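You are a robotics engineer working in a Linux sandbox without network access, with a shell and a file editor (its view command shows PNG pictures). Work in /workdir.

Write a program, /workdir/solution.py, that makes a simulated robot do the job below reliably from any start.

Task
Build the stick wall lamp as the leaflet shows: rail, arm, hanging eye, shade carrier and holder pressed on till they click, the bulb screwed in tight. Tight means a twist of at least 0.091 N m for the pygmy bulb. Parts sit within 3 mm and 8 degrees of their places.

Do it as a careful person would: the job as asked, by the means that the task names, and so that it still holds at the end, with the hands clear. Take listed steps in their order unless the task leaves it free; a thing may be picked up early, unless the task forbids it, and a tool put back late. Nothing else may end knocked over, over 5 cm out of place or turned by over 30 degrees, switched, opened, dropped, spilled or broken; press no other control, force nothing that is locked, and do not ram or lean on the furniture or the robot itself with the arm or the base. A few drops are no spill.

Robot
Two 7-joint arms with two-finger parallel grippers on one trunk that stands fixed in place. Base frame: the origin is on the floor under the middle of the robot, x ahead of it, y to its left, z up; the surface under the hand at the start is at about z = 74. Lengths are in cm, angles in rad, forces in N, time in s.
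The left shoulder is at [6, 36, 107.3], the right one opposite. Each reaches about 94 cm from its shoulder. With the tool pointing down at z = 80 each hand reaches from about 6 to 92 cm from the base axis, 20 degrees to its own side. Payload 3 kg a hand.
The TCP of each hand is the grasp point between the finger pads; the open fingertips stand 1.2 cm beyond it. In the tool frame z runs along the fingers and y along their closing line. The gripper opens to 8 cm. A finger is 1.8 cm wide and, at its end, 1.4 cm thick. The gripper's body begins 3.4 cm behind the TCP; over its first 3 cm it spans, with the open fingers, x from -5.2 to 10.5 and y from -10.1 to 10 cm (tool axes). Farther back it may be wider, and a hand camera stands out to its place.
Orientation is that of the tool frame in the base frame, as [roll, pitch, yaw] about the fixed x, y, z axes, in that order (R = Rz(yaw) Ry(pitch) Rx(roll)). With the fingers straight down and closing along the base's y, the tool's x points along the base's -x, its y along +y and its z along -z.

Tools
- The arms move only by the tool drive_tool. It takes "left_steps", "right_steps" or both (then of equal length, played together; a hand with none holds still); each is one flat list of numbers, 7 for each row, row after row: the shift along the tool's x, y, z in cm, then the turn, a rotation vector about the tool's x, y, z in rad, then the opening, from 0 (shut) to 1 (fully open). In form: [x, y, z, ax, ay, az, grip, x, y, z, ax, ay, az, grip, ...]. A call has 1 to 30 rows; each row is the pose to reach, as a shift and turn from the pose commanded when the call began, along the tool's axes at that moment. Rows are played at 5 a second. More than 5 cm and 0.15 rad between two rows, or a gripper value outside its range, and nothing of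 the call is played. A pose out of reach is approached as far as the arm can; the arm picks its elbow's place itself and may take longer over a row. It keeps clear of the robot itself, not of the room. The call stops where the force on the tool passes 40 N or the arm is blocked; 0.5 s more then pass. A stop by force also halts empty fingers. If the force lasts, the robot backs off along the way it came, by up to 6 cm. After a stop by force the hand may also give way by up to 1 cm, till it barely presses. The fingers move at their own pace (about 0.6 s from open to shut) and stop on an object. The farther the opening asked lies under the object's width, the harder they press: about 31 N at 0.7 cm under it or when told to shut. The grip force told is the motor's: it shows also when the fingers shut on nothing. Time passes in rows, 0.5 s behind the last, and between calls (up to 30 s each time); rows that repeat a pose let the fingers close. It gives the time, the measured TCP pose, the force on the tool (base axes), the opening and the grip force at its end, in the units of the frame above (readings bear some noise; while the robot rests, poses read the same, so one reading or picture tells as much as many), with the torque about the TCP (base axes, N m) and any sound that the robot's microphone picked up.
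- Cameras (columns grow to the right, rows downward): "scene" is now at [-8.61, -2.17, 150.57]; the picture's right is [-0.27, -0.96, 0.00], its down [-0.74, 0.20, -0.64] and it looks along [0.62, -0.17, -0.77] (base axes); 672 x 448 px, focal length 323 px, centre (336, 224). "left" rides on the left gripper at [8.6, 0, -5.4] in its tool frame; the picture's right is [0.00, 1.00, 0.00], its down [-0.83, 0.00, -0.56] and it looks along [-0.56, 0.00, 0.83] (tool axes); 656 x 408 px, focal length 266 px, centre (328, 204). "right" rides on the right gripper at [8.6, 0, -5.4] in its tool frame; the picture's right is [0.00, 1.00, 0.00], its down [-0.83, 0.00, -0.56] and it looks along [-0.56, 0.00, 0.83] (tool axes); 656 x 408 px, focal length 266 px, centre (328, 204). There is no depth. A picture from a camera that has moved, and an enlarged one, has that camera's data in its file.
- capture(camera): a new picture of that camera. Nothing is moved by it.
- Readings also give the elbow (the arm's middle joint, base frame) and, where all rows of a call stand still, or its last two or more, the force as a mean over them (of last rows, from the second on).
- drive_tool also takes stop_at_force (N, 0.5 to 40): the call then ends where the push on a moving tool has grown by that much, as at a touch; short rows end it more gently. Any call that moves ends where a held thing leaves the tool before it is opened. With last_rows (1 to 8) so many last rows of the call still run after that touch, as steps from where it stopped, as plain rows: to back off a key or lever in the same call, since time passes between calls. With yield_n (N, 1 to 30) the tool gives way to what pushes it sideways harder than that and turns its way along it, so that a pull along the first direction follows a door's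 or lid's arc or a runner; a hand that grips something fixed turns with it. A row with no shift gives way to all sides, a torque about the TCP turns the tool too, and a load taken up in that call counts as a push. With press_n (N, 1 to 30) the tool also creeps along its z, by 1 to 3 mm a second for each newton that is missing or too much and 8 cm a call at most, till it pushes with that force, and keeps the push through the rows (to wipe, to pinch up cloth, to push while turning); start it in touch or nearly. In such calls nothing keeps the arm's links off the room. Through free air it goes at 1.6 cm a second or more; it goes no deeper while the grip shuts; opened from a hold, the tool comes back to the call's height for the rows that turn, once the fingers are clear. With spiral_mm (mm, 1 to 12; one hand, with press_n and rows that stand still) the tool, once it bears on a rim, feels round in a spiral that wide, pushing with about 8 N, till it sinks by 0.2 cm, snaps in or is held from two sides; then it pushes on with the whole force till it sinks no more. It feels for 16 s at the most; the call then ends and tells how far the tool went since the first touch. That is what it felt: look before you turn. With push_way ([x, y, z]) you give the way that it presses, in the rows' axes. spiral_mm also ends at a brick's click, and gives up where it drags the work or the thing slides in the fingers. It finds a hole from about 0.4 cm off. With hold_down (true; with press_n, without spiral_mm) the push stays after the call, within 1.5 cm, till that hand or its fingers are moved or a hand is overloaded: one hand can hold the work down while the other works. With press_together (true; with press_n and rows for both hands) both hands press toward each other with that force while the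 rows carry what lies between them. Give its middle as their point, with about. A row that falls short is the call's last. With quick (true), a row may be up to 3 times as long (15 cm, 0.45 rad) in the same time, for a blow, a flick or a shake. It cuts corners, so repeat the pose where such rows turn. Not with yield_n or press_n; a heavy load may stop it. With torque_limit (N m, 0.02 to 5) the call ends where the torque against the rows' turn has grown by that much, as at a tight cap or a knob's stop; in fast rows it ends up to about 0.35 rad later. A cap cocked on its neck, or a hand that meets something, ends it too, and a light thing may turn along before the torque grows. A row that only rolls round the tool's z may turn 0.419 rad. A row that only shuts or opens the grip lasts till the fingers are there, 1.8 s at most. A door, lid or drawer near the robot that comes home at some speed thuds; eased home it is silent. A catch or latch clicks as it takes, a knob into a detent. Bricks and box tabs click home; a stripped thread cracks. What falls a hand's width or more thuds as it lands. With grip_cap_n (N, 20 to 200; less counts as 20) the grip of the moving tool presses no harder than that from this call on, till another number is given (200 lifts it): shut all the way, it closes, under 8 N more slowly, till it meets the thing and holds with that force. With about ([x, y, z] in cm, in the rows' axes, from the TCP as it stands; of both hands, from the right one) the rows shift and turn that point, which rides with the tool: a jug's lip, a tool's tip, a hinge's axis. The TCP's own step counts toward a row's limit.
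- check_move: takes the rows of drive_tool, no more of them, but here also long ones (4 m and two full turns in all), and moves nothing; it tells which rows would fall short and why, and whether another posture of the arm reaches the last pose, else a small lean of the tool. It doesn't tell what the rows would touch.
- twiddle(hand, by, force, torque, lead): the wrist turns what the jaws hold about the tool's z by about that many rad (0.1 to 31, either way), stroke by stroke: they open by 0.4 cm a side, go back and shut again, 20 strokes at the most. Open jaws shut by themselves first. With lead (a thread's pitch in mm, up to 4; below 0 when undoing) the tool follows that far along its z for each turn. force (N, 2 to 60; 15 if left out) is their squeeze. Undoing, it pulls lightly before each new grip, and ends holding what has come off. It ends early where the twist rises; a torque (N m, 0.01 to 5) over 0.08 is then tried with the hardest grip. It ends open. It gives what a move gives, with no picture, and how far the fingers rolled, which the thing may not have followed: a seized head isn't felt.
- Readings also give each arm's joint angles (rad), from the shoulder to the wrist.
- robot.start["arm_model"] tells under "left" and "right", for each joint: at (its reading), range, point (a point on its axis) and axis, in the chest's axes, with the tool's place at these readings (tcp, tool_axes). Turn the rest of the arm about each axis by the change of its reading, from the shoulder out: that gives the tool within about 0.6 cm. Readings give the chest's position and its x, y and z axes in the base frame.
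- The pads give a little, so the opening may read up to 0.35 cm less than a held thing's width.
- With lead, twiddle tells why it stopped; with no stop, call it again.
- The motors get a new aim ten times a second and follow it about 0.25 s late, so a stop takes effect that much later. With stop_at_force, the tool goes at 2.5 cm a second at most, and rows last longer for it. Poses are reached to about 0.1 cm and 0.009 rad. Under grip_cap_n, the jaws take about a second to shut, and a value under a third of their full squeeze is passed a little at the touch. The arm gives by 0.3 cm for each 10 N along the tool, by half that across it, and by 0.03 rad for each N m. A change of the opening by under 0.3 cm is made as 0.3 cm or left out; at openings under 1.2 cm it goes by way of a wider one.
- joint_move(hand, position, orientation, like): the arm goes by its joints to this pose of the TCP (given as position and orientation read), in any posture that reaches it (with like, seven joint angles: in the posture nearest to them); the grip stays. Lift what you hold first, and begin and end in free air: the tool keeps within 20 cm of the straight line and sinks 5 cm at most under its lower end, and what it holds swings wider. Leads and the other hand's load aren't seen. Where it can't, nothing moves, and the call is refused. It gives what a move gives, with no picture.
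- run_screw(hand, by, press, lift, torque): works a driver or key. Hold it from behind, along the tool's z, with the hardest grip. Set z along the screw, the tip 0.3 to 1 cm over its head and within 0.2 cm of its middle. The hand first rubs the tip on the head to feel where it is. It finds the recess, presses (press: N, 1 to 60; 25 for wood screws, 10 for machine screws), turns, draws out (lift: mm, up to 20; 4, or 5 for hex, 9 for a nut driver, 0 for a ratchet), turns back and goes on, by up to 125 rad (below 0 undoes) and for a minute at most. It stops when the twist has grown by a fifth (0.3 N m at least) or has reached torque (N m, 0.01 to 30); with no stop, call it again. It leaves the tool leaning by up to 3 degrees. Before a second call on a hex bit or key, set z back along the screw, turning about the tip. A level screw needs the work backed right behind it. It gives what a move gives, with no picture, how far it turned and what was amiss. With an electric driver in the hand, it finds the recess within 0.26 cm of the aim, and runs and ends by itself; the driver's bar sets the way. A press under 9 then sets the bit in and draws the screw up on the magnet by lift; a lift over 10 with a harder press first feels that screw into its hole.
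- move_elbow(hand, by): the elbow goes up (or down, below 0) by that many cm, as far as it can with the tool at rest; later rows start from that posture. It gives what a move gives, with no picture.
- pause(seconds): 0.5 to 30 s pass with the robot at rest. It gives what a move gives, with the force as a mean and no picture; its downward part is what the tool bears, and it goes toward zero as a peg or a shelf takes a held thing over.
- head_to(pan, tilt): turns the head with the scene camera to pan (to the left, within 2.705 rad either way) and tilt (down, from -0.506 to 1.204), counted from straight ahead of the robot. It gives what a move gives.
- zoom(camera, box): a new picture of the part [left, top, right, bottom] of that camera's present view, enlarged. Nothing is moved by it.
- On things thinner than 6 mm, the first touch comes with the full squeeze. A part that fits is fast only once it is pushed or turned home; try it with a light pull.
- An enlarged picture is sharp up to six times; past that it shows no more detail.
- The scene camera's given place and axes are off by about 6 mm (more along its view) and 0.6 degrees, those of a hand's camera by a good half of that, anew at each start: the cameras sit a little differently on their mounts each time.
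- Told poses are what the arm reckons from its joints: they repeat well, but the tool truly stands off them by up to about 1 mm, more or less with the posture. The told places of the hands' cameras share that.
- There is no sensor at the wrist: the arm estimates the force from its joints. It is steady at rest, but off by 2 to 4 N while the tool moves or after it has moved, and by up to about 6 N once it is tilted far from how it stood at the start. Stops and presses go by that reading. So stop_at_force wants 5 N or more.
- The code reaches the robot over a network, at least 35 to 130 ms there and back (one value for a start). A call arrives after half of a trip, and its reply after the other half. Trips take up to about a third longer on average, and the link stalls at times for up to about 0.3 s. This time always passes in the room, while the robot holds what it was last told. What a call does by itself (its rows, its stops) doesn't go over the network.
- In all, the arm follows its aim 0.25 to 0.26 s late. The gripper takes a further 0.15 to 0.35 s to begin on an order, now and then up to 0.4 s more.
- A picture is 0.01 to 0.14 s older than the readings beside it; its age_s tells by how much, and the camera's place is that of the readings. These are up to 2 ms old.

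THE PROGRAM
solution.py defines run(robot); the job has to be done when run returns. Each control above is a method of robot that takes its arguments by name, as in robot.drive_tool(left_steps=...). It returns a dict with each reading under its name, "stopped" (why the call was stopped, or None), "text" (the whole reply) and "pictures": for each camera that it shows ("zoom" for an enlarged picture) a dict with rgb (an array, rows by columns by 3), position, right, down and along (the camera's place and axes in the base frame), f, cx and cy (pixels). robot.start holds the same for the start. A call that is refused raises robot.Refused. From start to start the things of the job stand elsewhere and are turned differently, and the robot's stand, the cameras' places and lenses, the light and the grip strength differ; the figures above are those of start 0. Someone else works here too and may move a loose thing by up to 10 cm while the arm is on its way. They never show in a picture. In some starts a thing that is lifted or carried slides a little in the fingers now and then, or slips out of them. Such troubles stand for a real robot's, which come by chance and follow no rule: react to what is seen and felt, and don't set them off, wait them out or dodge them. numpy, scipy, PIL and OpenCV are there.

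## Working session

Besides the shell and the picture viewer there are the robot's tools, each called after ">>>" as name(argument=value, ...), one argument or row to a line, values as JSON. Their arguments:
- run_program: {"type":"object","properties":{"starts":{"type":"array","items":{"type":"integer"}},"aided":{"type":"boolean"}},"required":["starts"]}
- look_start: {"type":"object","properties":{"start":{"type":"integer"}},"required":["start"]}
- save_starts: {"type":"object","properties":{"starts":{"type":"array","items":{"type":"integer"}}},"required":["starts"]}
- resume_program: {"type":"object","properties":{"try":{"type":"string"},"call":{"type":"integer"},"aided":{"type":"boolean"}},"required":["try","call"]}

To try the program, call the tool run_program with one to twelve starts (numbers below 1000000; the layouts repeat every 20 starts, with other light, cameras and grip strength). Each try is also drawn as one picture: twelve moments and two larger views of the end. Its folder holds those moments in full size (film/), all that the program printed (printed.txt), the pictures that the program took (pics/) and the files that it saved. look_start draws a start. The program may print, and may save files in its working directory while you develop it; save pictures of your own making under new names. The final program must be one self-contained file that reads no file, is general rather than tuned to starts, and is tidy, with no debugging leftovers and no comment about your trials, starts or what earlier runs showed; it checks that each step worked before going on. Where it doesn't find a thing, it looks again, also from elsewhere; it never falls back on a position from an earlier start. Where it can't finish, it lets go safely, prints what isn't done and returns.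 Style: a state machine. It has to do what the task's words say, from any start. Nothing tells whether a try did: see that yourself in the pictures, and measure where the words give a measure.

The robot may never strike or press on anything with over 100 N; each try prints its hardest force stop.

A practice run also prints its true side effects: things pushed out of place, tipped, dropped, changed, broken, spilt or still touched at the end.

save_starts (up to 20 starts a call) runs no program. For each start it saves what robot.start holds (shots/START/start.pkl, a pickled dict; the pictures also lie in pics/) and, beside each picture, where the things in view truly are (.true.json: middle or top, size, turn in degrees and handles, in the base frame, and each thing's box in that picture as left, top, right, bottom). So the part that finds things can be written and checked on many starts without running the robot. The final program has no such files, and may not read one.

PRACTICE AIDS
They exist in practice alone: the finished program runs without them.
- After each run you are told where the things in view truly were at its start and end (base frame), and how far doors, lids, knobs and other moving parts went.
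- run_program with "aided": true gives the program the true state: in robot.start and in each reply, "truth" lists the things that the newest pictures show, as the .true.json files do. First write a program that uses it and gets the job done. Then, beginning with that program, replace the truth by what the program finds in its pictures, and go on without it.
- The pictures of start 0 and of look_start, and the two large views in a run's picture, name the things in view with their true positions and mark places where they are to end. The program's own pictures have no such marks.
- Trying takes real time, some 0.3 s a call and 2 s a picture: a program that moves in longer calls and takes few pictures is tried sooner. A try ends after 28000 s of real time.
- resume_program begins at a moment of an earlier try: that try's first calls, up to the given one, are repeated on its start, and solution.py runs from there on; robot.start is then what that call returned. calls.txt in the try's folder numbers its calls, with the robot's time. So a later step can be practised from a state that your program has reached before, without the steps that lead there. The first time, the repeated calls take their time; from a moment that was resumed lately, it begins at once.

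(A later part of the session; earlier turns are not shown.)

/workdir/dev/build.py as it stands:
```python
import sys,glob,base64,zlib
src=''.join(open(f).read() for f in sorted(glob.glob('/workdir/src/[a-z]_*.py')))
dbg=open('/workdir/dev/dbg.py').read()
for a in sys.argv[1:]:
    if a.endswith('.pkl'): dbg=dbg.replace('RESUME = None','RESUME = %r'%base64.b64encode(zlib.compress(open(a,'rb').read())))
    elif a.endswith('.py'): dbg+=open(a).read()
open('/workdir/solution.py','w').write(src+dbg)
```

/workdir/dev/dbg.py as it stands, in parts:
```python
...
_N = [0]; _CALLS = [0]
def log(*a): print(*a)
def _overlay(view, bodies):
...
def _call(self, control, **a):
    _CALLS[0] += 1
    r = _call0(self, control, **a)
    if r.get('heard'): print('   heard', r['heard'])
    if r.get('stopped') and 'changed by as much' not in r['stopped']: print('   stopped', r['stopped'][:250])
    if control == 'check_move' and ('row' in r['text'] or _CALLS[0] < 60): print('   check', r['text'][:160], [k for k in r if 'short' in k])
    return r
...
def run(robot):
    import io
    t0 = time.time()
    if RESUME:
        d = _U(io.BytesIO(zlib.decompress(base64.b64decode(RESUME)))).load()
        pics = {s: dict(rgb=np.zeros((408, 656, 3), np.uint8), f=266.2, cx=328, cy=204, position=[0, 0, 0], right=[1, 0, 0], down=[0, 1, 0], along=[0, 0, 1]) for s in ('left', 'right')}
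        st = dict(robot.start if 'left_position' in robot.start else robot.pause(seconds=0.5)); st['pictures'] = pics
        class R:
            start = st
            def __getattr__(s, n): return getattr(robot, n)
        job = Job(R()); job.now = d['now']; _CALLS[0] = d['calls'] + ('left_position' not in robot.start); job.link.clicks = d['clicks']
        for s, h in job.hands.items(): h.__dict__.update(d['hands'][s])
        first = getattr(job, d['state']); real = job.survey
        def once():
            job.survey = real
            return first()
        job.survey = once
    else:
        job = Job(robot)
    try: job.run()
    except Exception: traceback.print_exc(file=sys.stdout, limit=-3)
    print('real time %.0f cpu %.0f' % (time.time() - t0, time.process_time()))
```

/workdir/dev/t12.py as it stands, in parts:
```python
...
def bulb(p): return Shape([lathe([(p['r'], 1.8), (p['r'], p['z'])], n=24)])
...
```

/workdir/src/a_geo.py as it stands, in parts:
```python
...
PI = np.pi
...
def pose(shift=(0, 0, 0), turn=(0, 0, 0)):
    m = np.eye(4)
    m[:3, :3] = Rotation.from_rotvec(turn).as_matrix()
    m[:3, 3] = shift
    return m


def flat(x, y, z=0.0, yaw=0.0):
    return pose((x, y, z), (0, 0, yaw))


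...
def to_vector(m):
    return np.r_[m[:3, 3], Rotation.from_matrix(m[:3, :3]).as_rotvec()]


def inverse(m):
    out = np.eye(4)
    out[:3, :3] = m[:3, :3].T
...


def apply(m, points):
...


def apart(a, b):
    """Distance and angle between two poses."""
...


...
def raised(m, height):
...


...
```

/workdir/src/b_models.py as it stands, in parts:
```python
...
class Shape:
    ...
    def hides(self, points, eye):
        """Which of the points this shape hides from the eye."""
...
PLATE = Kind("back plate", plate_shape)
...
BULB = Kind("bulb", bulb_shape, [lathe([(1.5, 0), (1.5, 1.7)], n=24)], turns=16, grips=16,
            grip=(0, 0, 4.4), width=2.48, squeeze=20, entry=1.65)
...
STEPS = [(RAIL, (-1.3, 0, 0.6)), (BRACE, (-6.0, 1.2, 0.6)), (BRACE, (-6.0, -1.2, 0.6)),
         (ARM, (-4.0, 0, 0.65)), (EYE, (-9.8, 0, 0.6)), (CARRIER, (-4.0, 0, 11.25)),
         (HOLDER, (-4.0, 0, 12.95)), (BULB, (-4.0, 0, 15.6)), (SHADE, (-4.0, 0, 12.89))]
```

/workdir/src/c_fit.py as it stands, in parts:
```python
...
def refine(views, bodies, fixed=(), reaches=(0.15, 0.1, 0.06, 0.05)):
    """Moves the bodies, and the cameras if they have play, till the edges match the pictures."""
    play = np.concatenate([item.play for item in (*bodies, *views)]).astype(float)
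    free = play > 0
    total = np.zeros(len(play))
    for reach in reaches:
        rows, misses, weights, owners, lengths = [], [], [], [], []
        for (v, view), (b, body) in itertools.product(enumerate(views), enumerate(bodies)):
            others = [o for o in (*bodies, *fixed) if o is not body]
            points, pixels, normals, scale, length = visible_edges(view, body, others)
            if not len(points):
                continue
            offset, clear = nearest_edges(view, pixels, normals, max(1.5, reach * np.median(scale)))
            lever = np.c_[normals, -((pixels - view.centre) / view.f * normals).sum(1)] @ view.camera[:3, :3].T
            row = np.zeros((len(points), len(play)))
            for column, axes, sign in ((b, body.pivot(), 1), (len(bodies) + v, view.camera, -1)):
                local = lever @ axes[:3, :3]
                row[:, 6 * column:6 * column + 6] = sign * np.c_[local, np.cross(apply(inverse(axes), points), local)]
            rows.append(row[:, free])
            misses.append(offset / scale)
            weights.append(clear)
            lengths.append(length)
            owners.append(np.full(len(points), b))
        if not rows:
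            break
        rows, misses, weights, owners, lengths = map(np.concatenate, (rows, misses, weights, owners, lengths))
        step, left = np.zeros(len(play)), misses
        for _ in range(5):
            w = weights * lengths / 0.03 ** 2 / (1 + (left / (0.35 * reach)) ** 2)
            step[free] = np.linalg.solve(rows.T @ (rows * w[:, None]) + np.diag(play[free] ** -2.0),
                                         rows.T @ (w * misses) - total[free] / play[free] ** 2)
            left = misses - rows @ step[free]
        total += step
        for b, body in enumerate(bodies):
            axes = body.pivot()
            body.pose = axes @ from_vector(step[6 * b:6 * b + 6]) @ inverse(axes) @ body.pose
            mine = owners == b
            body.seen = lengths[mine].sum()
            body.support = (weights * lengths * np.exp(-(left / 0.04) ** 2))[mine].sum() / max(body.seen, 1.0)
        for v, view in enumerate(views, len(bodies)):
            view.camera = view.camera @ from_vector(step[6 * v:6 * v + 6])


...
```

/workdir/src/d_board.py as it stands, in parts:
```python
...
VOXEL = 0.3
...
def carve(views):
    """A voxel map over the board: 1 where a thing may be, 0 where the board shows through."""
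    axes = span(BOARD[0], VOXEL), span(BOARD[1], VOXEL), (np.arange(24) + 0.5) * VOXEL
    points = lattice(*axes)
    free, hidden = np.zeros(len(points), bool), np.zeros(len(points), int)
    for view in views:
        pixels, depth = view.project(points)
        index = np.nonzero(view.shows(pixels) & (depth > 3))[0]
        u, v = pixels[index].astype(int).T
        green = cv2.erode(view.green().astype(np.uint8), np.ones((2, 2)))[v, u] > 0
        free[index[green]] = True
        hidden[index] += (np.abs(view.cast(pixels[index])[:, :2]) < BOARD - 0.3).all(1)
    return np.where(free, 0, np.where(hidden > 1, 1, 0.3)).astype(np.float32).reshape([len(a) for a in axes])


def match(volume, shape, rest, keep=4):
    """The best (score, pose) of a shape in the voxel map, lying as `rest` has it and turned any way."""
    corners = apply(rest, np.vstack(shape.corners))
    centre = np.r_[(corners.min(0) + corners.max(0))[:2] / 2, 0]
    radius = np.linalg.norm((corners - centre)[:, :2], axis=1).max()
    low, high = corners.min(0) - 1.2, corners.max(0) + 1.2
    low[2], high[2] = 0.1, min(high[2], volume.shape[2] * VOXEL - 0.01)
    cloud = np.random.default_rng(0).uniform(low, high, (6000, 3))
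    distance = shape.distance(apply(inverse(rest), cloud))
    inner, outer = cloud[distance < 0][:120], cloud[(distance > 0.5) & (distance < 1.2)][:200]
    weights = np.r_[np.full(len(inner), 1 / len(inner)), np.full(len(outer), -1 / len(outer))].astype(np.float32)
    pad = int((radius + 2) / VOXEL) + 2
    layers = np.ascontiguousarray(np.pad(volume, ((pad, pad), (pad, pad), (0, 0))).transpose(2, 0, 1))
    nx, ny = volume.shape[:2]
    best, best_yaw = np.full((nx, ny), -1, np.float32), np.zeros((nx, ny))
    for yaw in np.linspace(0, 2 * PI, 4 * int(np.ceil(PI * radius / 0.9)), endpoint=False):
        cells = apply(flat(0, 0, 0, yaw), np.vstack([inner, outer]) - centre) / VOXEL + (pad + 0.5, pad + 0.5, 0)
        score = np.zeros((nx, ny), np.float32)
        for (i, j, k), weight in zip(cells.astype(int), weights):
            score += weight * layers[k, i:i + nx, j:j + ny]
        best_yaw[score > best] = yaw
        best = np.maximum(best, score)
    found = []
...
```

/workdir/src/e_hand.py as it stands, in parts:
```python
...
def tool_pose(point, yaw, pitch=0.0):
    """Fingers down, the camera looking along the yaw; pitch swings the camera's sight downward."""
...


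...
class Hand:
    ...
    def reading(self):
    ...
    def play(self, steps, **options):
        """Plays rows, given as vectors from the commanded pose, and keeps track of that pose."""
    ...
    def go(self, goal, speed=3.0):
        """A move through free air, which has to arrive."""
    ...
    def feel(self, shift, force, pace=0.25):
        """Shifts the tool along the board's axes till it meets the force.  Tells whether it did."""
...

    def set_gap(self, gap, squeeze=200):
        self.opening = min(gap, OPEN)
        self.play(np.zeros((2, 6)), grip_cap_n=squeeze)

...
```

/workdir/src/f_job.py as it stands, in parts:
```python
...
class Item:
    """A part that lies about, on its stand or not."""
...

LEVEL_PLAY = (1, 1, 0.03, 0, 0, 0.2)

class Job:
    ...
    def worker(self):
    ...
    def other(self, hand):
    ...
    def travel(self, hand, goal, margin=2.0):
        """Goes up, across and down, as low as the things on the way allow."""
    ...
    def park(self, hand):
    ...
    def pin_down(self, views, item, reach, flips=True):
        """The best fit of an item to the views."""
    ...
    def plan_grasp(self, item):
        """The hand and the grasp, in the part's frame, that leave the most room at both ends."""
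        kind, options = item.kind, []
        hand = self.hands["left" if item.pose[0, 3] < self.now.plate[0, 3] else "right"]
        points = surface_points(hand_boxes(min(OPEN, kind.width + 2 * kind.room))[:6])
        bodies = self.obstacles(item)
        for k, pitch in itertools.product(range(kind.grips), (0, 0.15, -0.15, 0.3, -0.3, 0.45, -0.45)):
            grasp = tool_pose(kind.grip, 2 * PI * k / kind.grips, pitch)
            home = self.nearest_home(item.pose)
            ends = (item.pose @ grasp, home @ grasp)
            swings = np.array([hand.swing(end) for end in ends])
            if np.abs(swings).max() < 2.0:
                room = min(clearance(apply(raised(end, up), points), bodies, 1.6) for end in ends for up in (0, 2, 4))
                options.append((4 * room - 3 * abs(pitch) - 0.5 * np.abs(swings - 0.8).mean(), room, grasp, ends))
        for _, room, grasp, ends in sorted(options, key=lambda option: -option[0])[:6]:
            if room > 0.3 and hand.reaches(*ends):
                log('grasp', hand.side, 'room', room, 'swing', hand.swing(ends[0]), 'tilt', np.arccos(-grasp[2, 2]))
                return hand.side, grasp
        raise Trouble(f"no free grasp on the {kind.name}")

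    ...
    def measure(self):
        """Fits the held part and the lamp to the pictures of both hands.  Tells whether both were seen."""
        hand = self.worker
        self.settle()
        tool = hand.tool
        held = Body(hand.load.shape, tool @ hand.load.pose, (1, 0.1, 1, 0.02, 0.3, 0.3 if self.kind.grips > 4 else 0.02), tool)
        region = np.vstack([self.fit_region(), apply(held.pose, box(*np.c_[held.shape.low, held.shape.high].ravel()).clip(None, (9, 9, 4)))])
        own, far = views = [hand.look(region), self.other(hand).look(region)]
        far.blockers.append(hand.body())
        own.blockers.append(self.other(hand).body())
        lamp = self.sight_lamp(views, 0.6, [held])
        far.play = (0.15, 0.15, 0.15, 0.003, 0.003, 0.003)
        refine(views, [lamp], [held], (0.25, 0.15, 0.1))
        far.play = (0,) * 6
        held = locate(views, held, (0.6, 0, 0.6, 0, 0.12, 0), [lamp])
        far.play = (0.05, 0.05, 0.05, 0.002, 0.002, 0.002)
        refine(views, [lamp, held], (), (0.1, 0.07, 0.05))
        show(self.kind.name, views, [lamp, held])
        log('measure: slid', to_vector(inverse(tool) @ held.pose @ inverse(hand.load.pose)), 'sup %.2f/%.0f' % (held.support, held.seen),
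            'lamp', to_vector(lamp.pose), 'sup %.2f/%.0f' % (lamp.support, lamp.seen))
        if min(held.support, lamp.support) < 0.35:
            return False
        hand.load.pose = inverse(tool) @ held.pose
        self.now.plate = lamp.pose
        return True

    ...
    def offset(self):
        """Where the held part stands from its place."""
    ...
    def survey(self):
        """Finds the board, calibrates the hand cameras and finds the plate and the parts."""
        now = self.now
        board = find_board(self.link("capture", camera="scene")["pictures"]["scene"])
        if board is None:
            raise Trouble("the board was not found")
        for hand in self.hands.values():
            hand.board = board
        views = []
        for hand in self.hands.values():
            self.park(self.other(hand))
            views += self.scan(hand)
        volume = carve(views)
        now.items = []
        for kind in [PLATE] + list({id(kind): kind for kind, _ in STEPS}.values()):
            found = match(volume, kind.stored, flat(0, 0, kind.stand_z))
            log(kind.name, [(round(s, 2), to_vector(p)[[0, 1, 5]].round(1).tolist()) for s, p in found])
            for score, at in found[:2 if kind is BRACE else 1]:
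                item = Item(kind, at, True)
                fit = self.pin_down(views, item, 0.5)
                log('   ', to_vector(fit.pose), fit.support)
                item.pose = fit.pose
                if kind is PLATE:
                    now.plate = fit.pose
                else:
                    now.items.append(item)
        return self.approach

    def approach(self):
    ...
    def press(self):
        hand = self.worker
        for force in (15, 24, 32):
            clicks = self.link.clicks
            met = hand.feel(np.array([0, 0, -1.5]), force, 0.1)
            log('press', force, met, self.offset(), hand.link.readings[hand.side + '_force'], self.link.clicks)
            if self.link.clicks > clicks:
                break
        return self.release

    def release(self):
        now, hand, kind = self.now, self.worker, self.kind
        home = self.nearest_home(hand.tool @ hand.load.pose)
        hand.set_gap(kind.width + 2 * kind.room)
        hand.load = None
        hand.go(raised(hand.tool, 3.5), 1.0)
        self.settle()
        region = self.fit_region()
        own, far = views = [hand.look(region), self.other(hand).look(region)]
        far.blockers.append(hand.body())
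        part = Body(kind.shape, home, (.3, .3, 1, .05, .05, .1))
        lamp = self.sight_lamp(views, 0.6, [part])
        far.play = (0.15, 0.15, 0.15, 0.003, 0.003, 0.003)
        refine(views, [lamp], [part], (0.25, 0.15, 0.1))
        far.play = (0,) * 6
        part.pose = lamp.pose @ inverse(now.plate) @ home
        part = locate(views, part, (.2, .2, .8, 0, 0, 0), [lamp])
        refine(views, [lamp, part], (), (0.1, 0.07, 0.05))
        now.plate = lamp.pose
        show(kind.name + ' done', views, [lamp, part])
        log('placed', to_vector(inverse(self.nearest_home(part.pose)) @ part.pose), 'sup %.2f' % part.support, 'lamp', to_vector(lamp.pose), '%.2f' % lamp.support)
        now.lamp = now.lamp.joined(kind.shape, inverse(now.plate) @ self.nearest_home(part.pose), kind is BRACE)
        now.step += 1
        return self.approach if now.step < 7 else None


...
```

>>> run_program(
  starts=[0],
)

```text
start 0: the program ran to its end; ended at 167 s after 118 calls; force stops 0; side effects: none; picture: runs/014_start0/film.png
truly, at the start (base frame, cm): slatted back plate middle [52.9, -13.6, 76.6], turned -92.0 degrees; triangle brace middle [52.2, 5.0, 79.1], turned -92.0 degrees; triangle brace middle [59.1, 4.7, 79.1], turned -92.0 degrees; drum shade middle [55.1, -43.2, 81.6], turned -92.0 degrees; notched rail middle [43.2, 7.4, 77.2], turned -92.0 degrees; forked arm middle [58.1, 15.2, 81.8], turned -92.0 degrees; hanging eye middle [47.7, 17.9, 76.5], turned -92.0 degrees; shade carrier middle [42.6, -32.1, 77.2], turned -92.0 degrees; ribbed bulb holder middle [54.5, -32.7, 78.1], turned -92.0 degrees; pygmy bulb middle [42.1, -42.6, 79.1], turned -92.0 degrees; green craft board middle [50.9, -13.5, 76.1], turned -92.0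 degrees; stick wall lamp leaflet middle [81.0, -12.3, 87.3], turned -89.0 degrees
truly, at the end (base frame, cm): slatted back plate middle [52.9, -13.6, 76.6], turned -93.0 degrees; triangle brace middle [51.9, -7.6, 79.7], turned -93.0 degrees; triangle brace middle [54.4, -7.6, 79.7], turned -92.0 degrees; drum shade middle [55.1, -43.2, 81.6], turned -92.0 degrees; notched rail middle [52.9, -12.3, 77.0], turned -93.0 degrees; forked arm middle [58.1, 15.2, 81.8], turned -92.0 degrees; hanging eye middle [47.7, 17.9, 76.5], turned -92.0 degrees; shade carrier middle [42.6, -32.1, 77.2], turned -92.0 degrees; ribbed bulb holder middle [54.5, -32.7, 78.1], turned -92.0 degrees; pygmy bulb middle [42.1, -42.6, 79.1], turned -92.0 degrees; green craft board middle [50.9, -13.5, 76.1], turned -92.0 degrees; stick wall lamp leaflet middle [81.0, -12.3, 87.3], turned -89.0 degrees
 [-0.01   0.071 -0.031  0.     0.003  0.002] [0.4, -0.3, 1.6] 1
placed [-0.055  0.046 -0.059  0.003  0.01   0.004] sup 0.71 lamp [-0.024  2.032  0.02   0.     0.001 -0.001] 0.77
===== brace 139.2
   check every row is in reach []
grasp left room 1.6 swing 0.9715520682041694 tilt 0.0
   check every row is in reach []
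watch 30 0.55 0
sight [-18.495   0.54    0.027   0.      0.      0.005] 0.6771607105455411
gap 0.35 at [0.025 0.026 0.008 0.001 0.001 0.   ]
measure: slid [ 0.048 -0.035  0.037 -0.001 -0.    -0.   ] sup 0.72/57 lamp [ 0.003  2.03   0.026  0.001  0.002 -0.001] sup 0.77/149
off [-0.092 -0.082  1.529 -0.004  0.002 -0.002]
before [-0.064 -0.011  0.909 -0.004  0.002 -0.002]
in False [ 0.037  0.024 -0.051 -0.004  0.002 -0.002] [0.5, 1.0, 4.9] 1
placed [-0.01   0.02  -0.058  0.004  0.013 -0.002] sup 0.72 lamp [-0.019  2.007  0.063  0.001  0.001 -0.001] 0.79
===== arm 165.0
   check right hand would fall short: row 2 (row 2: the arm would meet the other arm; short by 9.9 cm and 0.209 rad; no clear posture reaches the last pose from here) ['right hand would fall short']
   check right hand would fall short: row 2 (row 2: the arm would meet the other arm; short by 12.3 cm and 0.244 rad; no clear posture reaches the last pose from here) ['right hand would fall short']
   check right hand would fall short: row 2 (row 2: the arm would meet the other arm; short by 11.1 cm and 0.209 rad; no clear posture reaches the last pose from here; i ['right hand would fall short']
   check right hand would fall short: row 2 (row 2: the arm would meet the other arm; short by 16.0 cm and 0.314 rad; no clear posture reaches the last pose from here) ['right hand would fall short']
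   check right hand would fall short: row 2 (row 2: the arm would meet the other arm; short by 9.9 cm and 0.209 rad; no clear posture reaches the last pose from here; it ['right hand would fall short']
   check right hand would fall short: row 2 (row 2: the arm would meet the other arm; short by 7.1 cm and 0.14 rad; no clear posture reaches the last pose from here; it  ['right hand would fall short']
Traceback (most recent call last):
  File "solution.py", line 1229, in g
    return f(self)
  File "solution.py", line 1079, in approach
    now.worker, now.grasp = self.plan_grasp(item)
                            ~~~~~~~~~~~~~~~^^^^^^
  File "solution.py", line 975, in plan_grasp
    raise Trouble(f"no free grasp on the {kind.name}")
<run_path>.Trouble: no free grasp on the arm
real time 138 cpu 22
```

```bash
cd /workdir; cat $(ls -d runs/* | tail -1)/printed.txt | cut -c1-220
```

```text
calib left 4 [ 50.801 -13.387  75.921   0.      0.001  -1.613] [ 0.492  0.098  0.191 -0.003 -0.004  0.001] 1.229645118670674
calib right 4 [ 50.789 -13.448  76.029  -0.001  -0.     -1.613] [ 0.22  -0.072  0.326  0.002  0.002  0.002] 0.9902945822671274
back plate [(0.43, [0.3, 2.4, -0.0]), (0.35, [-2.1, 2.1, 0.0]), (0.34, [-4.5, 1.8, 1.0]), (0.34, [0.6, -0.3, 0.3])]
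    [-0.002  1.999  0.009  0.     0.     0.001] 0.38947424011193194
rail [(0.86, [-20.4, -8.4, 0.0]), (0.65, [-18.0, -8.4, 0.0]), (0.64, [-22.8, -8.4, 3.1]), (0.56, [9.0, 1.2, -1.6])]
    [-20.5    -8.508   0.807   0.      0.      0.001] 0.42757772026735524
brace [(0.95, [-18.6, 0.6, 0.0]), (0.87, [-18.6, 7.5, 0.0]), (0.71, [-23.1, -8.4, 3.1]), (0.68, [-18.3, -8.4, -0.1])]
    [-18.487   0.493   0.025   0.      0.     -0.001] 0.5487245443276867
    [-18.493   7.487   0.031   0.      0.     -0.001] 0.5046824917562155
arm [(0.95, [29.4, -7.5, 2.2]), (0.95, [-29.1, 6.0, 0.0]), (0.83, [19.2, 4.2, -1.1]), (0.63, [-17.4, 7.2, -1.6])]
    [29.15  -7.327  0.     0.     0.     2.455] 0.12880661981384578
hanging eye [(0.93, [-30.0, -4.5, -0.2]), (0.86, [-30.0, -4.5, -2.9]), (0.85, [-16.8, 0.6, 2.9]), (0.84, [-16.8, 7.5, -2.9])]
    [-29.995  -4.496   0.015   0.      0.      0.011] 0.4712620025369628
shade carrier [(0.75, [19.2, -7.5, -1.7]), (0.59, [29.4, 5.1, 2.9]), (0.55, [18.9, 5.1, -2.7]), (0.53, [30.3, 7.5, -0.2])]
    [19.003 -7.499  0.013 -0.    -0.    -1.571] 0.574702738845265
holder [(0.97, [18.9, 4.5, 0.0]), (0.84, [29.4, -7.8, 2.8]), (0.82, [-28.8, 5.7, -1.9]), (0.62, [31.2, 8.4, -0.3])]
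    [18.999  4.489  0.102  0.     0.     0.003] 0.5032618582756011
bulb [(0.88, [29.4, -7.5, 0.0]), (0.82, [-29.1, 6.0, 1.0]), (0.76, [19.2, 4.5, -1.3]), (0.76, [-24.3, -8.4, 1.8])]
    [29.498 -7.499  0.007  0.     0.    -0.027] 0.6243592827983652
shade [(0.65, [29.4, 5.4, 2.8]), (0.28, [29.7, 7.8, -0.8]), (0.27, [-2.1, -0.3, 2.4]), (0.27, [32.1, 6.9, -1.1])]
    [29.484  5.502 -0.013  0.     0.     2.76 ] 0.38831862972334
===== rail 54.2
   check every row is in reach []
grasp left room 1.6 swing 0.970167448295328 tilt 0.3000000000000005
   check every row is in reach []
watch 25 0.55 0
sight [-20.518  -8.502   0.809   0.      0.     -0.   ] 0.8273217675442207
gap 0.91 at [-0.024 -0.002 -0.006  0.001 -0.005 -0.   ]
measure: slid [-0.062 -0.08  -0.013  0.001 -0.001  0.003] sup 0.77/33 lamp [ 0.009  1.998  0.011 -0.    -0.001 -0.   ] sup 0.74/108
off [ 0.075 -0.082  1.838  0.002 -0.    -0.002]
before [ 0.023 -0.025  1.258  0.    -0.    -0.003]
in True [ 0.019  0.057  0.138  0.002 -0.    -0.002] [0.4, -1.1, 0.0] 0
press 15 True [ 0.04   0.038  0.128  0.002 -0.    -0.002] [0.2, -1.0, 0.9] 0
press 24 True [ 0.019  0.047  0.128  0.002 -0.    -0.004] [1.2, -1.3, 2.7] 0
   heard snap
press 32 False [ 0.045  0.077 -0.032  0.007 -0.005 -0.005] [-5.7, 5.3, 28.6] 1
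placed [ 0.004  0.002  0.004  0.01   0.001 -0.002] sup 0.83 lamp [-0.022  2.038  0.004 -0.001 -0.    -0.   ] 0.77
===== brace 111.0
   check every row is in reach []
grasp left room 1.6 swing 0.9716797392337462 tilt 0.0
   check every row is in reach []
watch 30 0.55 0
sight [-18.48    7.531   0.033   0.      0.      0.   ] 0.7623123735320133
gap 0.35 at [-0.006  0.02  -0.04   0.003  0.004 -0.003]
measure: slid [ 0.    -0.044  0.04  -0.001  0.003 -0.001] sup 0.77/57 lamp [ 0.016  2.01   0.022  0.     0.    -0.001] sup 0.74/191
off [-0.068 -0.022  1.489  0.     0.003  0.002]
before [-0.057 -0.031  0.969  0.     0.003  0.002]
in True [-0.01   0.071 -0.031  0.     0.003  0.002] [0.4, -0.3, 1.6] 1
placed [-0.055  0.046 -0.059  0.003  0.01   0.004] sup 0.71 lamp [-0.024  2.032  0.02   0.     0.001 -0.001] 0.77
===== brace 139.2
   check every row is in reach []
grasp left room 1.6 swing 0.9715520682041694 tilt 0.0
   check every row is in reach []
watch 30 0.55 0
sight [-18.495   0.54    0.027   0.      0.      0.005] 0.6771607105455411
gap 0.35 at [0.025 0.026 0.008 0.001 0.001 0.   ]
measure: slid [ 0.048 -0.035  0.037 -0.001 -0.    -0.   ] sup 0.72/57 lamp [ 0.003  2.03   0.026  0.001  0.002 -0.001] sup 0.77/149
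off [-0.092 -0.082  1.529 -0.004  0.002 -0.002]
before [-0.064 -0.011  0.909 -0.004  0.002 -0.002]
in False [ 0.037  0.024 -0.051 -0.004  0.002 -0.002] [0.5, 1.0, 4.9] 1
placed [-0.01   0.02  -0.058  0.004  0.013 -0.002] sup 0.72 lamp [-0.019  2.007  0.063  0.001  0.001 -0.001] 0.79
===== arm 165.0
   check right hand would fall short: row 2 (row 2: the arm would meet the other arm; short by 9.9 cm and 0.209 rad; no clear posture reaches the last pose from here) ['right hand would fall short']
   check right hand would fall short: row 2 (row 2: the arm would meet the other arm; short by 12.3 cm and 0.244 rad; no clear posture reaches the last pose from here) ['right hand would fall short']
   check right hand would fall short: row 2 (row 2: the arm would meet the other arm; short by 11.1 cm and 0.209 rad; no clear posture reaches the last pose from here; i ['right hand would fall short']
   check right hand would fall short: row 2 (row 2: the arm would meet the other arm; short by 16.0 cm and 0.314 rad; no clear posture reaches the last pose from here) ['right hand would fall short']
   check right hand would fall short: row 2 (row 2: the arm would meet the other arm; short by 9.9 cm and 0.209 rad; no clear posture reaches the last pose from here; it ['right hand would fall short']
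   check right hand would fall short: row 2 (row 2: the arm would meet the other arm; short by 7.1 cm and 0.14 rad; no clear posture reaches the last pose from here; it  ['right hand would fall short']
Traceback (most recent call last):
  File "solution.py", line 1229, in g
    return f(self)
  File "solution.py", line 1079, in approach
    now.worker, now.grasp = self.plan_grasp(item)
                            ~~~~~~~~~~~~~~~^^^^^^
  File "solution.py", line 975, in plan_grasp
    raise Trouble(f"no free grasp on the {kind.name}")
<run_path>.Trouble: no free grasp on the arm
real time 138 cpu 22
```

```bash
cd /workdir/src; python3 - <<'E'
import re
def sub(f,a,b):
    s=open(f).read(); assert a in s,(f,a); open(f,'w').write(s.replace(a,b))
sub('c_fit.py',"rows, misses, weights, owners, lengths = [], [], [], [], []","rows, misses, weights, owners, lengths, slack = [], [], [], [], [], []")
sub('c_fit.py',"            lengths.append(length)\n","            lengths.append(length)\n            slack.append(np.maximum(0.04, 0.8 / scale))\n")
sub('c_fit.py',"rows, misses, weights, owners, lengths = map(np.concatenate, (rows, misses, weights, owners, lengths))","rows, misses, weights, owners, lengths, slack = map(np.concatenate, (rows, misses, weights, owners, lengths, slack))")
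sub('c_fit.py',"np.exp(-(left / 0.04) ** 2)","np.exp(-(left / slack) ** 2)")
sub('d_board.py',"(np.arange(24) + 0.5) * VOXEL","(np.arange(40) + 0.5) * VOXEL")
sub('d_board.py',"""    inner, outer = cloud[distance < 0][:120], cloud[(distance > 0.5) & (distance < 1.2)][:200]
""","""    inner, outer = cloud[distance < 0][:120], cloud[(distance > 0.5) & (distance < 1.2)]
    shaded = sum(shape.hides(apply(inverse(rest), outer - np.outer(outer[:, 2] + 0.1, way)),
                             apply(inverse(rest), 1e4 * np.array(way))).astype(int)
                 for way in ((0, 0, 1), (0.7, 0, 1), (-0.7, 0, 1), (0, 0.7, 1), (0, -0.7, 1)))
    outer = outer[shaded < 3][:200]
""")
sub('f_job.py',s0:=open('f_job.py').read().split("        now.items = []\n")[1].split("        return self.approach\n")[0],
"""        dump('scan', views)
        options = []
        for kind in [PLATE] + list(dict(STEPS)):
            found = match(volume, kind.stored, flat(0, 0, kind.stand_z))
            for score, at in found:
                if score > found[0][0] - 0.2:
                    fit = self.pin_down(views, Item(kind, at, True), 0.5)
                    options.append((score + fit.support, Item(kind, fit.pose, True)))
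                    log(kind.name, '%.2f %.2f' % (score, fit.support), to_vector(fit.pose)[[0, 1, 5]])
        wanted = [PLATE] + [kind for kind, _ in STEPS]
        for merit, item in sorted(options, key=lambda option: -option[0]):
            if item.kind in wanted and all(apart(item.pose, other.pose)[0] > 3 for other in now.items):
                wanted.remove(item.kind)
                now.items.append(item)
        plate = next(item for item in now.items if item.kind is PLATE)
        now.items.remove(plate)
        now.plate = plate.pose
""")
sub('f_job.py',"""        now.worker, now.grasp = self.plan_grasp(item)
        hand = self.worker
""","""        side = "left" if item.pose[0, 3] < now.plate[0, 3] else "right"
        if side != now.worker:
            self.park(self.worker)
        now.worker = side
        now.grasp = self.plan_grasp(item)
        hand = self.worker
""")
sub('f_job.py',"""        hand = self.hands["left" if item.pose[0, 3] < self.now.plate[0, 3] else "right"]
""","""        hand = self.worker
""")
sub('f_job.py',"return hand.side, grasp","return grasp")
sub('f_job.py',"for force in (15, 24, 32):","for force in (32, 36):")
sub('f_job.py',"""            if self.link.clicks > clicks:
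""","""            hand.relax()
            log('relaxed', self.offset(), hand.link.readings[hand.side + '_force'])
            if self.link.clicks > clicks:
""")
sub('e_hand.py',"""    def set_gap(""","""    def relax(self):
        \"\"\"Takes back whatever the tool is pushed beyond where it stands.\"\"\"
        if apart(self.aim, self.reading())[0] > 0.15:
            way = to_vector(inverse(self.aim) @ self.reading())
            self.play(np.outer((0.4, 0.8, 1), way))

    def set_gap(""")
sub('../dev/dbg.py',"def log(*a)","def dump(n, views): pickle.dump([dict(rgb=v.rgb.astype(np.uint8), f=v.f, cx=v.centre[0], cy=v.centre[1], C=v.camera, bl=[(b.shape.source, b.pose) for b in v.blockers]) for v in views], open('d%03d_%s.pkl' % (_CALLS[0], n), 'wb'))\ndef log(*a)")
sub('../dev/dbg.py',"and ('row' in r['text'] or _CALLS[0] < 60)","and 'short' in r['text']")
sub('../dev/dbg.py',"r['text'][:160], [k for k in r if 'short' in k])","r['text'][28:150])")
sub('../dev/dbg.py',"    print('real time","    print(' ' * 2500)\n    print('real time")
E
cd ..; python3 dev/build.py; cat > dev/last.sh <<'E'
#!/bin/bash
cat $(ls -d /workdir/runs/* | tail -${1:-1} | head -1)/printed.txt | grep -v '^ *$' | cut -c1-230
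E
chmod +x dev/last.sh
```

```text
(no output)
```

>>> run_program(
  starts=[0],
)

```text
start 0: the program ran to its end; ended at 332 s after 227 calls; force stops 0; side effects: none; picture: runs/015_start0/film.png
truly, at the start (base frame, cm): slatted back plate middle [52.9, -13.6, 76.6], turned -92.0 degrees; triangle brace middle [52.2, 5.0, 79.1], turned -92.0 degrees; triangle brace middle [59.1, 4.7, 79.1], turned -92.0 degrees; drum shade middle [55.1, -43.2, 81.6], turned -92.0 degrees; notched rail middle [43.2, 7.4, 77.2], turned -92.0 degrees; forked arm middle [58.1, 15.2, 81.8], turned -92.0 degrees; hanging eye middle [47.7, 17.9, 76.5], turned -92.0 degrees; shade carrier middle [42.6, -32.1, 77.2], turned -92.0 degrees; ribbed bulb holder middle [54.5, -32.7, 78.1], turned -92.0 degrees; pygmy bulb middle [42.1, -42.6, 79.1], turned -92.0 degrees; green craft board middle [50.9, -13.5, 76.1], turned -92.0 degrees; stick wall lamp leaflet middle [81.0, -12.3, 87.3], turned -89.0 degrees
truly, at the end (base frame, cm): slatted back plate middle [53.0, -13.6, 76.6], turned -93.0 degrees; triangle brace middle [52.0, -7.5, 79.7], turned -93.0 degrees; triangle brace middle [54.4, -7.7, 79.7], turned -93.0 degrees; drum shade middle [55.1, -43.2, 81.6], turned -92.0 degrees; notched rail middle [53.0, -12.3, 77.0], turned -93.0 degrees; forked arm middle [53.1, -9.5, 82.5], turned -95.0 degrees; hanging eye middle [53.5, -2.5, 77.1], turned -93.0 degrees; shade carrier middle [53.1, -9.5, 88.5], turned -93.0 degrees; ribbed bulb holder middle [53.1, -9.5, 91.0], turned -93.0 degrees; pygmy bulb middle [42.1, -42.6, 79.1], turned -92.0 degrees; green craft board middle [50.9, -13.5, 76.1], turned -92.0 degrees; stick wall lamp leaflet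 middle [81.0, -12.3, 87.3], turned -89.0 degrees
                                                                                                                                                                                                                                                                                                                                                                                                                                                                                                                                                                                                                                                                                                                                                                                                                                                                                                                                                                                                                                                                                                                                                                                                                                                                                                                                                                                                                                                                                                                                                                                                                                                                                                                                                                                                                                                                                                                                                                                                                                                                                                                                                                                                                                                                                                                                                                                                                                              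                                                                                                                                
real time 268 cpu 40
```

```bash
cd /workdir; dev/last.sh
```

```text
calib left 4 [ 50.797 -13.397  75.937   0.      0.001  -1.613] [ 0.481  0.111  0.173 -0.002 -0.004  0.001] 1.201584302923034
calib right 4 [ 50.781 -13.453  76.045  -0.001  -0.     -1.612] [ 0.212 -0.078  0.319  0.002  0.002  0.001] 0.8157059832923987
back plate 0.98 0.59 [-0.  2.  0.]
rail 0.99 0.63 [-20.499  -8.502  -0.   ]
brace 0.97 0.73 [-18.489   0.493   0.001]
brace 0.87 0.73 [-18.498   7.484   0.001]
arm 0.91 0.51 [-28.998   5.994   0.005]
arm 0.72 0.19 [29.261 -7.22  -0.597]
hanging eye 0.94 0.59 [-29.997  -4.489  -0.03 ]
hanging eye 0.90 0.38 [-29.976  -4.489   3.114]
hanging eye 0.90 0.34 [-18.096   0.444  -3.102]
hanging eye 0.89 0.34 [-20.848   7.453  -3.099]
shade carrier 0.99 0.75 [19.003 -7.499 -3.141]
shade carrier 0.87 0.22 [29.895  5.361  1.798]
holder 1.00 0.70 [18.998  4.489  0.004]
holder 0.87 0.23 [29.701 -7.56   3.136]
holder 0.83 0.18 [-28.882   5.71   -1.697]
bulb 0.99 0.77 [29.499 -7.504  0.005]
bulb 0.89 0.27 [-29.416   5.862   1.119]
bulb 0.86 0.26 [18.988  4.455 -1.418]
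shade 0.76 0.57 [29.503  5.493 -0.396]
===== rail 54.0
grasp left room 1.6 swing 0.9710062529849912 tilt 0.3000000000000005
watch 25 0.55 0
sight [-20.519  -8.485   0.805   0.      0.     -0.   ] 0.8336186324924688
gap 0.91 at [ 0.044 -0.017  0.01  -0.001  0.001 -0.001]
measure: slid [-0.015 -0.088 -0.025 -0.    -0.     0.002] sup 0.76/33 lamp [-0.012  1.985  0.02  -0.    -0.001 -0.001] sup 0.75/111
off [ 0.086 -0.082  1.935  0.001  0.    -0.002]
before [ 0.023 -0.014  1.225  0.001  0.    -0.002]
in True [ 0.041  0.027  0.135  0.001  0.    -0.002] [1.2, -0.9, 0.5] 0
   heard snap
press 32 False [ 0.062  0.032 -0.045  0.004 -0.008 -0.003] [-6.6, 4.9, 26.7] 1
relaxed [ 0.051 -0.022 -0.025  0.002 -0.013 -0.003] [1.4, -1.1, 0.8]
placed [ 0.005 -0.003  0.004  0.005  0.001 -0.001] sup 0.83 lamp [-0.016  1.985  0.037 -0.    -0.    -0.   ] 0.77
===== brace 110.4
grasp left room 1.6 swing 0.9702679281699815 tilt 0.1499999999999988
watch 30 0.55 0
sight [-18.471   7.523   0.035   0.      0.      0.001] 0.7101704412342386
gap 0.35 at [-0.033  0.033 -0.014  0.001  0.002  0.001]
measure: slid [ 0.068 -0.049  0.065 -0.    -0.     0.002] sup 0.77/55 lamp [ 0.03   1.991  0.005  0.001  0.001 -0.001] sup 0.74/189
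off [-0.086 -0.026  1.538 -0.    -0.001 -0.   ]
before [ 0.004  0.008  0.948 -0.    -0.001 -0.   ]
in True [ 0.034  0.049 -0.042 -0.    -0.001 -0.   ] [1.2, 0.0, 1.7] 1
placed [-0.023  0.032 -0.054 -0.001  0.005 -0.003] sup 0.75 lamp [ 0.022  1.991  0.029  0.001  0.001 -0.001] 0.76
===== brace 139.3
grasp left room 1.6 swing 0.9701484024621405 tilt 0.0
watch 30 0.55 0
sight [-18.478   0.527   0.024   0.      0.      0.005] 0.7161040025200849
gap 0.35 at [ 0.025  0.103 -0.016  0.001  0.001  0.004]
measure: slid [ 0.033 -0.084  0.032 -0.     0.009  0.005] sup 0.74/57 lamp [ 0.001  1.997  0.043  0.001  0.003 -0.   ] sup 0.76/146
off [-0.124 -0.058  1.573  0.002  0.009 -0.005]
before [ 0.009  0.003  0.959  0.     0.    -0.006]
in True [ 0.04   0.005 -0.048  0.     0.002 -0.006] [1.0, 0.2, 1.5] 1
placed [-0.086  0.025 -0.056  0.003  0.008  0.002] sup 0.72 lamp [0.007 1.966 0.036 0.001 0.003 0.   ] 0.77
===== arm 165.2
grasp left room 1.6 swing 0.9654007518723904 tilt 0.0
watch 25 0.55 0
sight [-29.006   6.007  -0.01    0.      0.     -0.002] 0.7840825257051524
gap 1.82 at [-0.055 -0.054  0.087 -0.002  0.006  0.003]
measure: slid [-0.044 -0.092 -0.137 -0.011  0.011 -0.036] sup 0.81/60 lamp [-0.048  1.992  0.134  0.     0.003  0.002] sup 0.75/127
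off [ 0.034 -0.043  7.48   0.011  0.007  0.03 ]
measure: slid [-0.007  0.007  0.055 -0.002 -0.002 -0.009] sup 0.80/68 lamp [-0.035  1.994  0.051 -0.     0.004  0.001] sup 0.73/133
off [-0.051  0.024  6.802  0.005 -0.     0.009]
before [-0.066 -0.042  6.783 -0.004  0.001 -0.   ]
in True [ 0.016 -0.006  0.493 -0.002  0.001 -0.   ] [2.2, -0.1, -0.9] 1
   heard snap
press 32 False [ 0.125  0.11   0.014 -0.001  0.003  0.001] [-1.0, 3.2, 19.6] 2
relaxed [ 0.135  0.098  0.044 -0.001  0.001  0.001] [1.5, -0.4, 1.3]
placed [-0.122  0.054 -0.     0.004  0.009 -0.011] sup 0.72 lamp [0.003 1.973 0.034 0.001 0.002 0.003] 0.75
===== hanging eye 208.9
grasp left room 1.6 swing 1.0006235765789846 tilt 0.3000000000000005
watch 25 0.55 0
sight [-30.046  -4.489   0.01    0.      0.      0.007] 0.8048454736784929
gap 1.12 at [ 0.011  0.001 -0.031  0.003 -0.004 -0.   ]
measure: slid [ 0.025 -0.1   -0.039  0.002 -0.006  0.009] sup 0.80/20 lamp [-0.061  1.935  0.013  0.     0.001 -0.002] sup 0.80/102
off [ 0.05  -0.085  2.012  0.003 -0.006 -0.001]
before [-0.033  0.002  1.242  0.003 -0.006 -0.001]
in True [ 0.059 -0.003  0.122  0.003 -0.006 -0.001] [0.5, -0.3, 0.6] 2
   heard snap
press 32 False [ 0.072  0.081 -0.009  0.006 -0.003 -0.006] [-7.6, 5.9, 29.0] 3
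relaxed [ 0.086  0.092  0.021 -0.001 -0.001 -0.005] [-0.1, 0.5, 0.6]
placed [-0.037 -0.019  0.023  0.006  0.021 -0.002] sup 0.77 lamp [ 0.011  2.057  0.041  0.     0.001 -0.006] 0.79
===== shade carrier 246.2
grasp right room 0.9622181358279098 swing 0.9714388322898575 tilt 0.1499999999999988
watch 25 0.55 0
sight [18.999 -7.44  -0.009  0.     0.     3.14 ] 0.8111876610309954
gap 5.71 at [ 0.021  0.001  0.016 -0.002 -0.002  0.003]
measure: slid [-0.019  0.033  0.018 -0.008  0.002 -0.002] sup 0.84/96 lamp [ 0.05   2.1   -0.007 -0.    -0.001 -0.002] sup 0.75/96
off [-0.02   0.083  2.199  0.009  0.001  0.001]
before [-0.014 -0.047  1.589  0.009  0.001  0.001]
in True [0.005 0.003 0.809 0.009 0.001 0.001] [-0.4, 0.4, -0.3] 3
   heard snap
press 32 False [ 0.087 -0.107 -0.021  0.001 -0.003  0.   ] [-3.2, 0.7, 14.0] 4
relaxed [ 0.049 -0.064 -0.011 -0.001 -0.005  0.002] [-1.7, 1.1, 0.6]
placed [ 0.019 -0.02  -0.007 -0.004 -0.     0.003] sup 0.77 lamp [-0.024  2.106  0.031  0.002  0.    -0.004] 0.71
===== holder 291.5
grasp right room 1.6 swing 0.18984134250077433 tilt 0.0
watch 25 -0.5 0.2
sight [18.971  4.516  0.105  0.     0.    -0.001] 0.8357079418492899
gap 2.9 at [-0.01  -0.02   0.032  0.003 -0.006 -0.002]
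measure: slid [-0.036  0.03   0.007 -0.    -0.004 -0.013] sup 0.68/44 lamp [-0.048  2.145  0.02   0.001  0.    -0.001] sup 0.74/176
off [-0.072 -0.055  1.983  0.003  0.007  0.012]
before [ 0.01   0.072  1.363  0.002 -0.001  0.005]
in True [ 0.003  0.001  0.683  0.002 -0.001  0.005] [-0.9, 0.7, 0.9] 4
   heard snap
press 32 False [-0.087  0.084  0.003  0.006  0.001  0.005] [-0.9, 0.8, 16.9] 5
relaxed [-0.05   0.059  0.023  0.002 -0.001  0.005] [-0.3, 0.7, 1.8]
placed [-0.001 -0.001  0.047  0.001  0.003 -0.017] sup 0.78 lamp [-0.028  2.137  0.024  0.    -0.    -0.004] 0.76
real time 268 cpu 40
```

```bash
cd /workdir; ls runs/015_start0 | tr '\n' ' '; cat > dev/ov.py <<'E'
import sys,cv2,glob,numpy as np
run=sys.argv[1]; run=glob.glob('/workdir/runs/%s*'%run)[0]; sc=float(sys.argv[2])
ims=[cv2.resize(cv2.imread(glob.glob(run+'/o%02d_*'%int(n))[0]),None,fx=sc,fy=sc,interpolation=cv2.INTER_AREA) for n in sys.argv[3:]]
rows=[];cur=[]
for i in ims:
    if cur and sum(x.shape[1] for x in cur)+i.shape[1]>1700: rows.append(np.hstack(cur));cur=[]
    cur.append(i)
rows.append(np.hstack(cur)); W=max(r.shape[1] for r in rows)
cv2.imwrite('/workdir/v/a.png',np.vstack([np.pad(r,((0,2),(0,W-r.shape[1]),(0,0))) for r in rows]))
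E
python3 dev/ov.py 015 0.62 2 8 11 15 18 21
```

```text
calls.txt d035_scan.pkl film film.png o01_rail.jpg o02_rail.jpg o03_rail_done.jpg o04_brace.jpg o05_brace.jpg o06_brace_done.jpg o07_brace.jpg o08_brace.jpg o09_brace_done.jpg o10_arm.jpg o11_arm.jpg o12_arm.jpg o13_arm_done.jpg o14_hanging_eye.jpg o15_hanging_eye.jpg o16_hanging_eye_done.jpg o17_shade_carrier.jpg o18_shade_carrier.jpg o19_shade_carrier_done.jpg o20_holder.jpg o21_holder.jpg o22_holder_done.jpg pics printed.txt solution.py st_000_0_survey.pkl st_035_0_approach.pkl st_044_0_pick.pkl st_048_0_carry.pkl st_051_0_align.pkl st_055_0_insert.pkl st_056_0_press.pkl st_058_0_release.pkl st_063_1_approach.pkl st_072_1_pick.pkl st_076_1_carry.pkl st_078_1_align.pkl st_082_1_insert.pkl st_083_1_release.pkl st_088_2_approach.pkl st_095_2_pick.pkl st_099_2_carry.pkl st_101_2_align.pkl st_105_2_insert.pkl st_106_2_release.pkl st_111_3_approach.pkl st_120_3_pick.pkl st_124_3_carry.pkl st_126_3_align.pkl st_134_3_insert.pkl st_135_3_press.pkl st_137_3_release.pkl st_142_4_approach.pkl st_152_4_pick.pkl st_156_4_carry.pkl st_158_4_align.pkl st_162_4_insert.pkl st_163_4_press.pkl st_165_4_release.pkl st_170_5_approach.pkl st_181_5_pick.pkl st_185_5_carry.pkl st_187_5_align.pkl st_191_5_insert.pkl st_192_5_press.pkl st_194_5_release.pkl st_199_6_approach.pkl st_208_6_pick.pkl st_212_6_carry.pkl st_215_6_align.pkl st_219_6_insert.pkl st_220_6_press.pkl st_222_6_release.pkl 
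```

View /workdir/v/a.png

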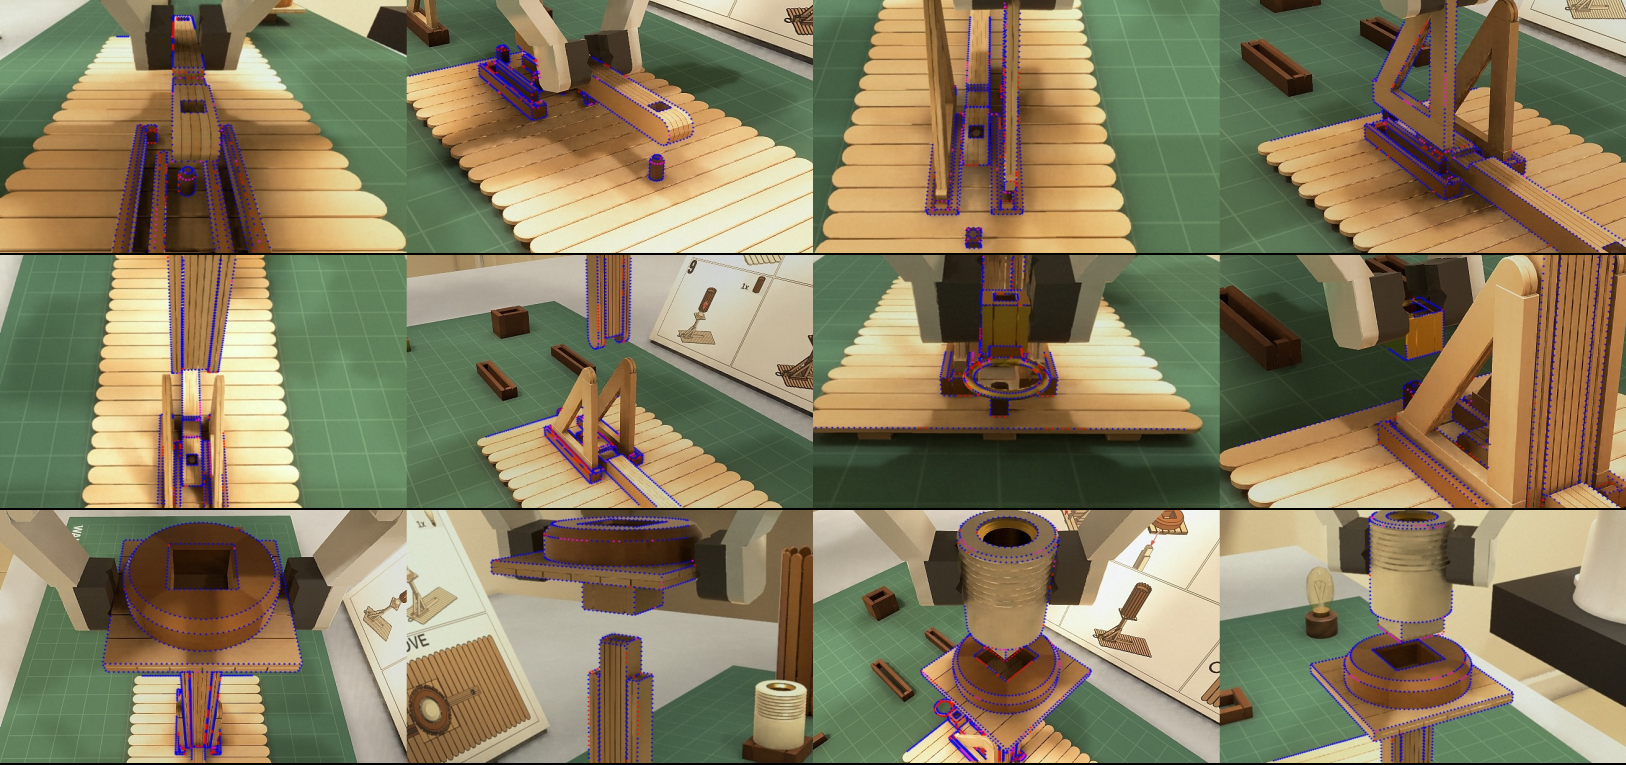

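```bash
cd /workdir/src; cat > ../dev/ed.py <<'E'
def sub(f,a,b,n=1):
    f='/workdir/src/'+f; s=open(f).read(); assert s.count(a)>=1,(f,a); assert n is None or s.count(a)==n,(f,a,s.count(a)); open(f,'w').write(s.replace(a,b))
E
python3 - <<'E'
exec(open('../dev/ed.py').read())
sub('f_job.py',"""        now.step += 1
        return self.approach if now.step < 7 else None
""","""        if kind is BULB:
            return self.steady
        now.step += 1
        return self.approach if now.step < len(STEPS) else self.finish

    def steady(self):
        \"\"\"One hand holds the plate down by its free end, so that the lamp does not turn with the bulb.\"\"\"
        hand = self.worker
        goal = self.now.plate @ tool_pose((9.2, 0, 2.0), PI, -0.35)
        hand.set_gap(6)
        self.travel(hand, raised(goal, 1.0))
        met = hand.feel(np.array([0, 0, -2.0]), 6)
        way = (inverse(hand.aim) @ hand.board)[:3, :3] @ (0, 0, -1)
        r = hand.play(np.zeros((5, 6)), press_n=18, hold_down=True, push_way=[float(x) for x in way])
        log('hold', met, to_vector(inverse(goal) @ hand.tool), r[hand.side + '_force'], r['stopped'])
        return self.tighten

    def tighten(self):
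        hand = self.other(self.worker)
        goal = tool_pose(apply(self.home, BULB.grip), PI / 2 - 0.6 * hand.sign)
        hand.set_gap(5)
        self.travel(hand, raised(goal, 4))
        hand.go(goal, 1.0)
        for torque in TORQUES:
            r = self.link("twiddle", hand=hand.side, by=20, force=15, torque=torque, lead=2.8)
            log('twiddle', torque, {k: v for k, v in r.items() if k not in ('text', 'pictures', 'truth') and not any(w in k for w in ('chest', 'head', 'elbow', 'joint', 'orient'))}, to_vector(inverse(goal) @ hand.tool))
            if 'truth' in r: log([t for t in r['truth'] if 'bulb' in t['name'] or 'plate' in t['name']])
        hand.aim = hand.reading()
        hand.set_gap(5)
        hand.go(raised(hand.tool, 5))
        self.worker.relax()
        self.worker.go(raised(self.worker.tool, 4))
        self.park(hand)
        self.now.step += 1
        return self.approach

    def finish(self):
        for hand in self.hands.values():
            self.park(hand)
""")
sub('f_job.py',"LEVEL_PLAY =","TORQUES = (0.12,)\nLEVEL_PLAY =")
sub('f_job.py',"(1, 0.1, 1, 0.02, 0.3, 0.3 if self.kind.grips > 4 else 0.02)","(1, 0.1, 1, 0.01, 0.3, 0.3) if self.kind.grips > 4 else (1, 0.1, 1, 0.004, 0.3, 0.003)")
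E
cd ..; python3 dev/build.py runs/015_start0/st_222_6_release.pkl; sed -n '221,224p' runs/015_start0/calls.txt | cut -c1-150
```

```text
221 326.5 s drive_tool
222 327.8 s drive_tool
223 329.0 s drive_tool
224 330.6 s drive_tool
```

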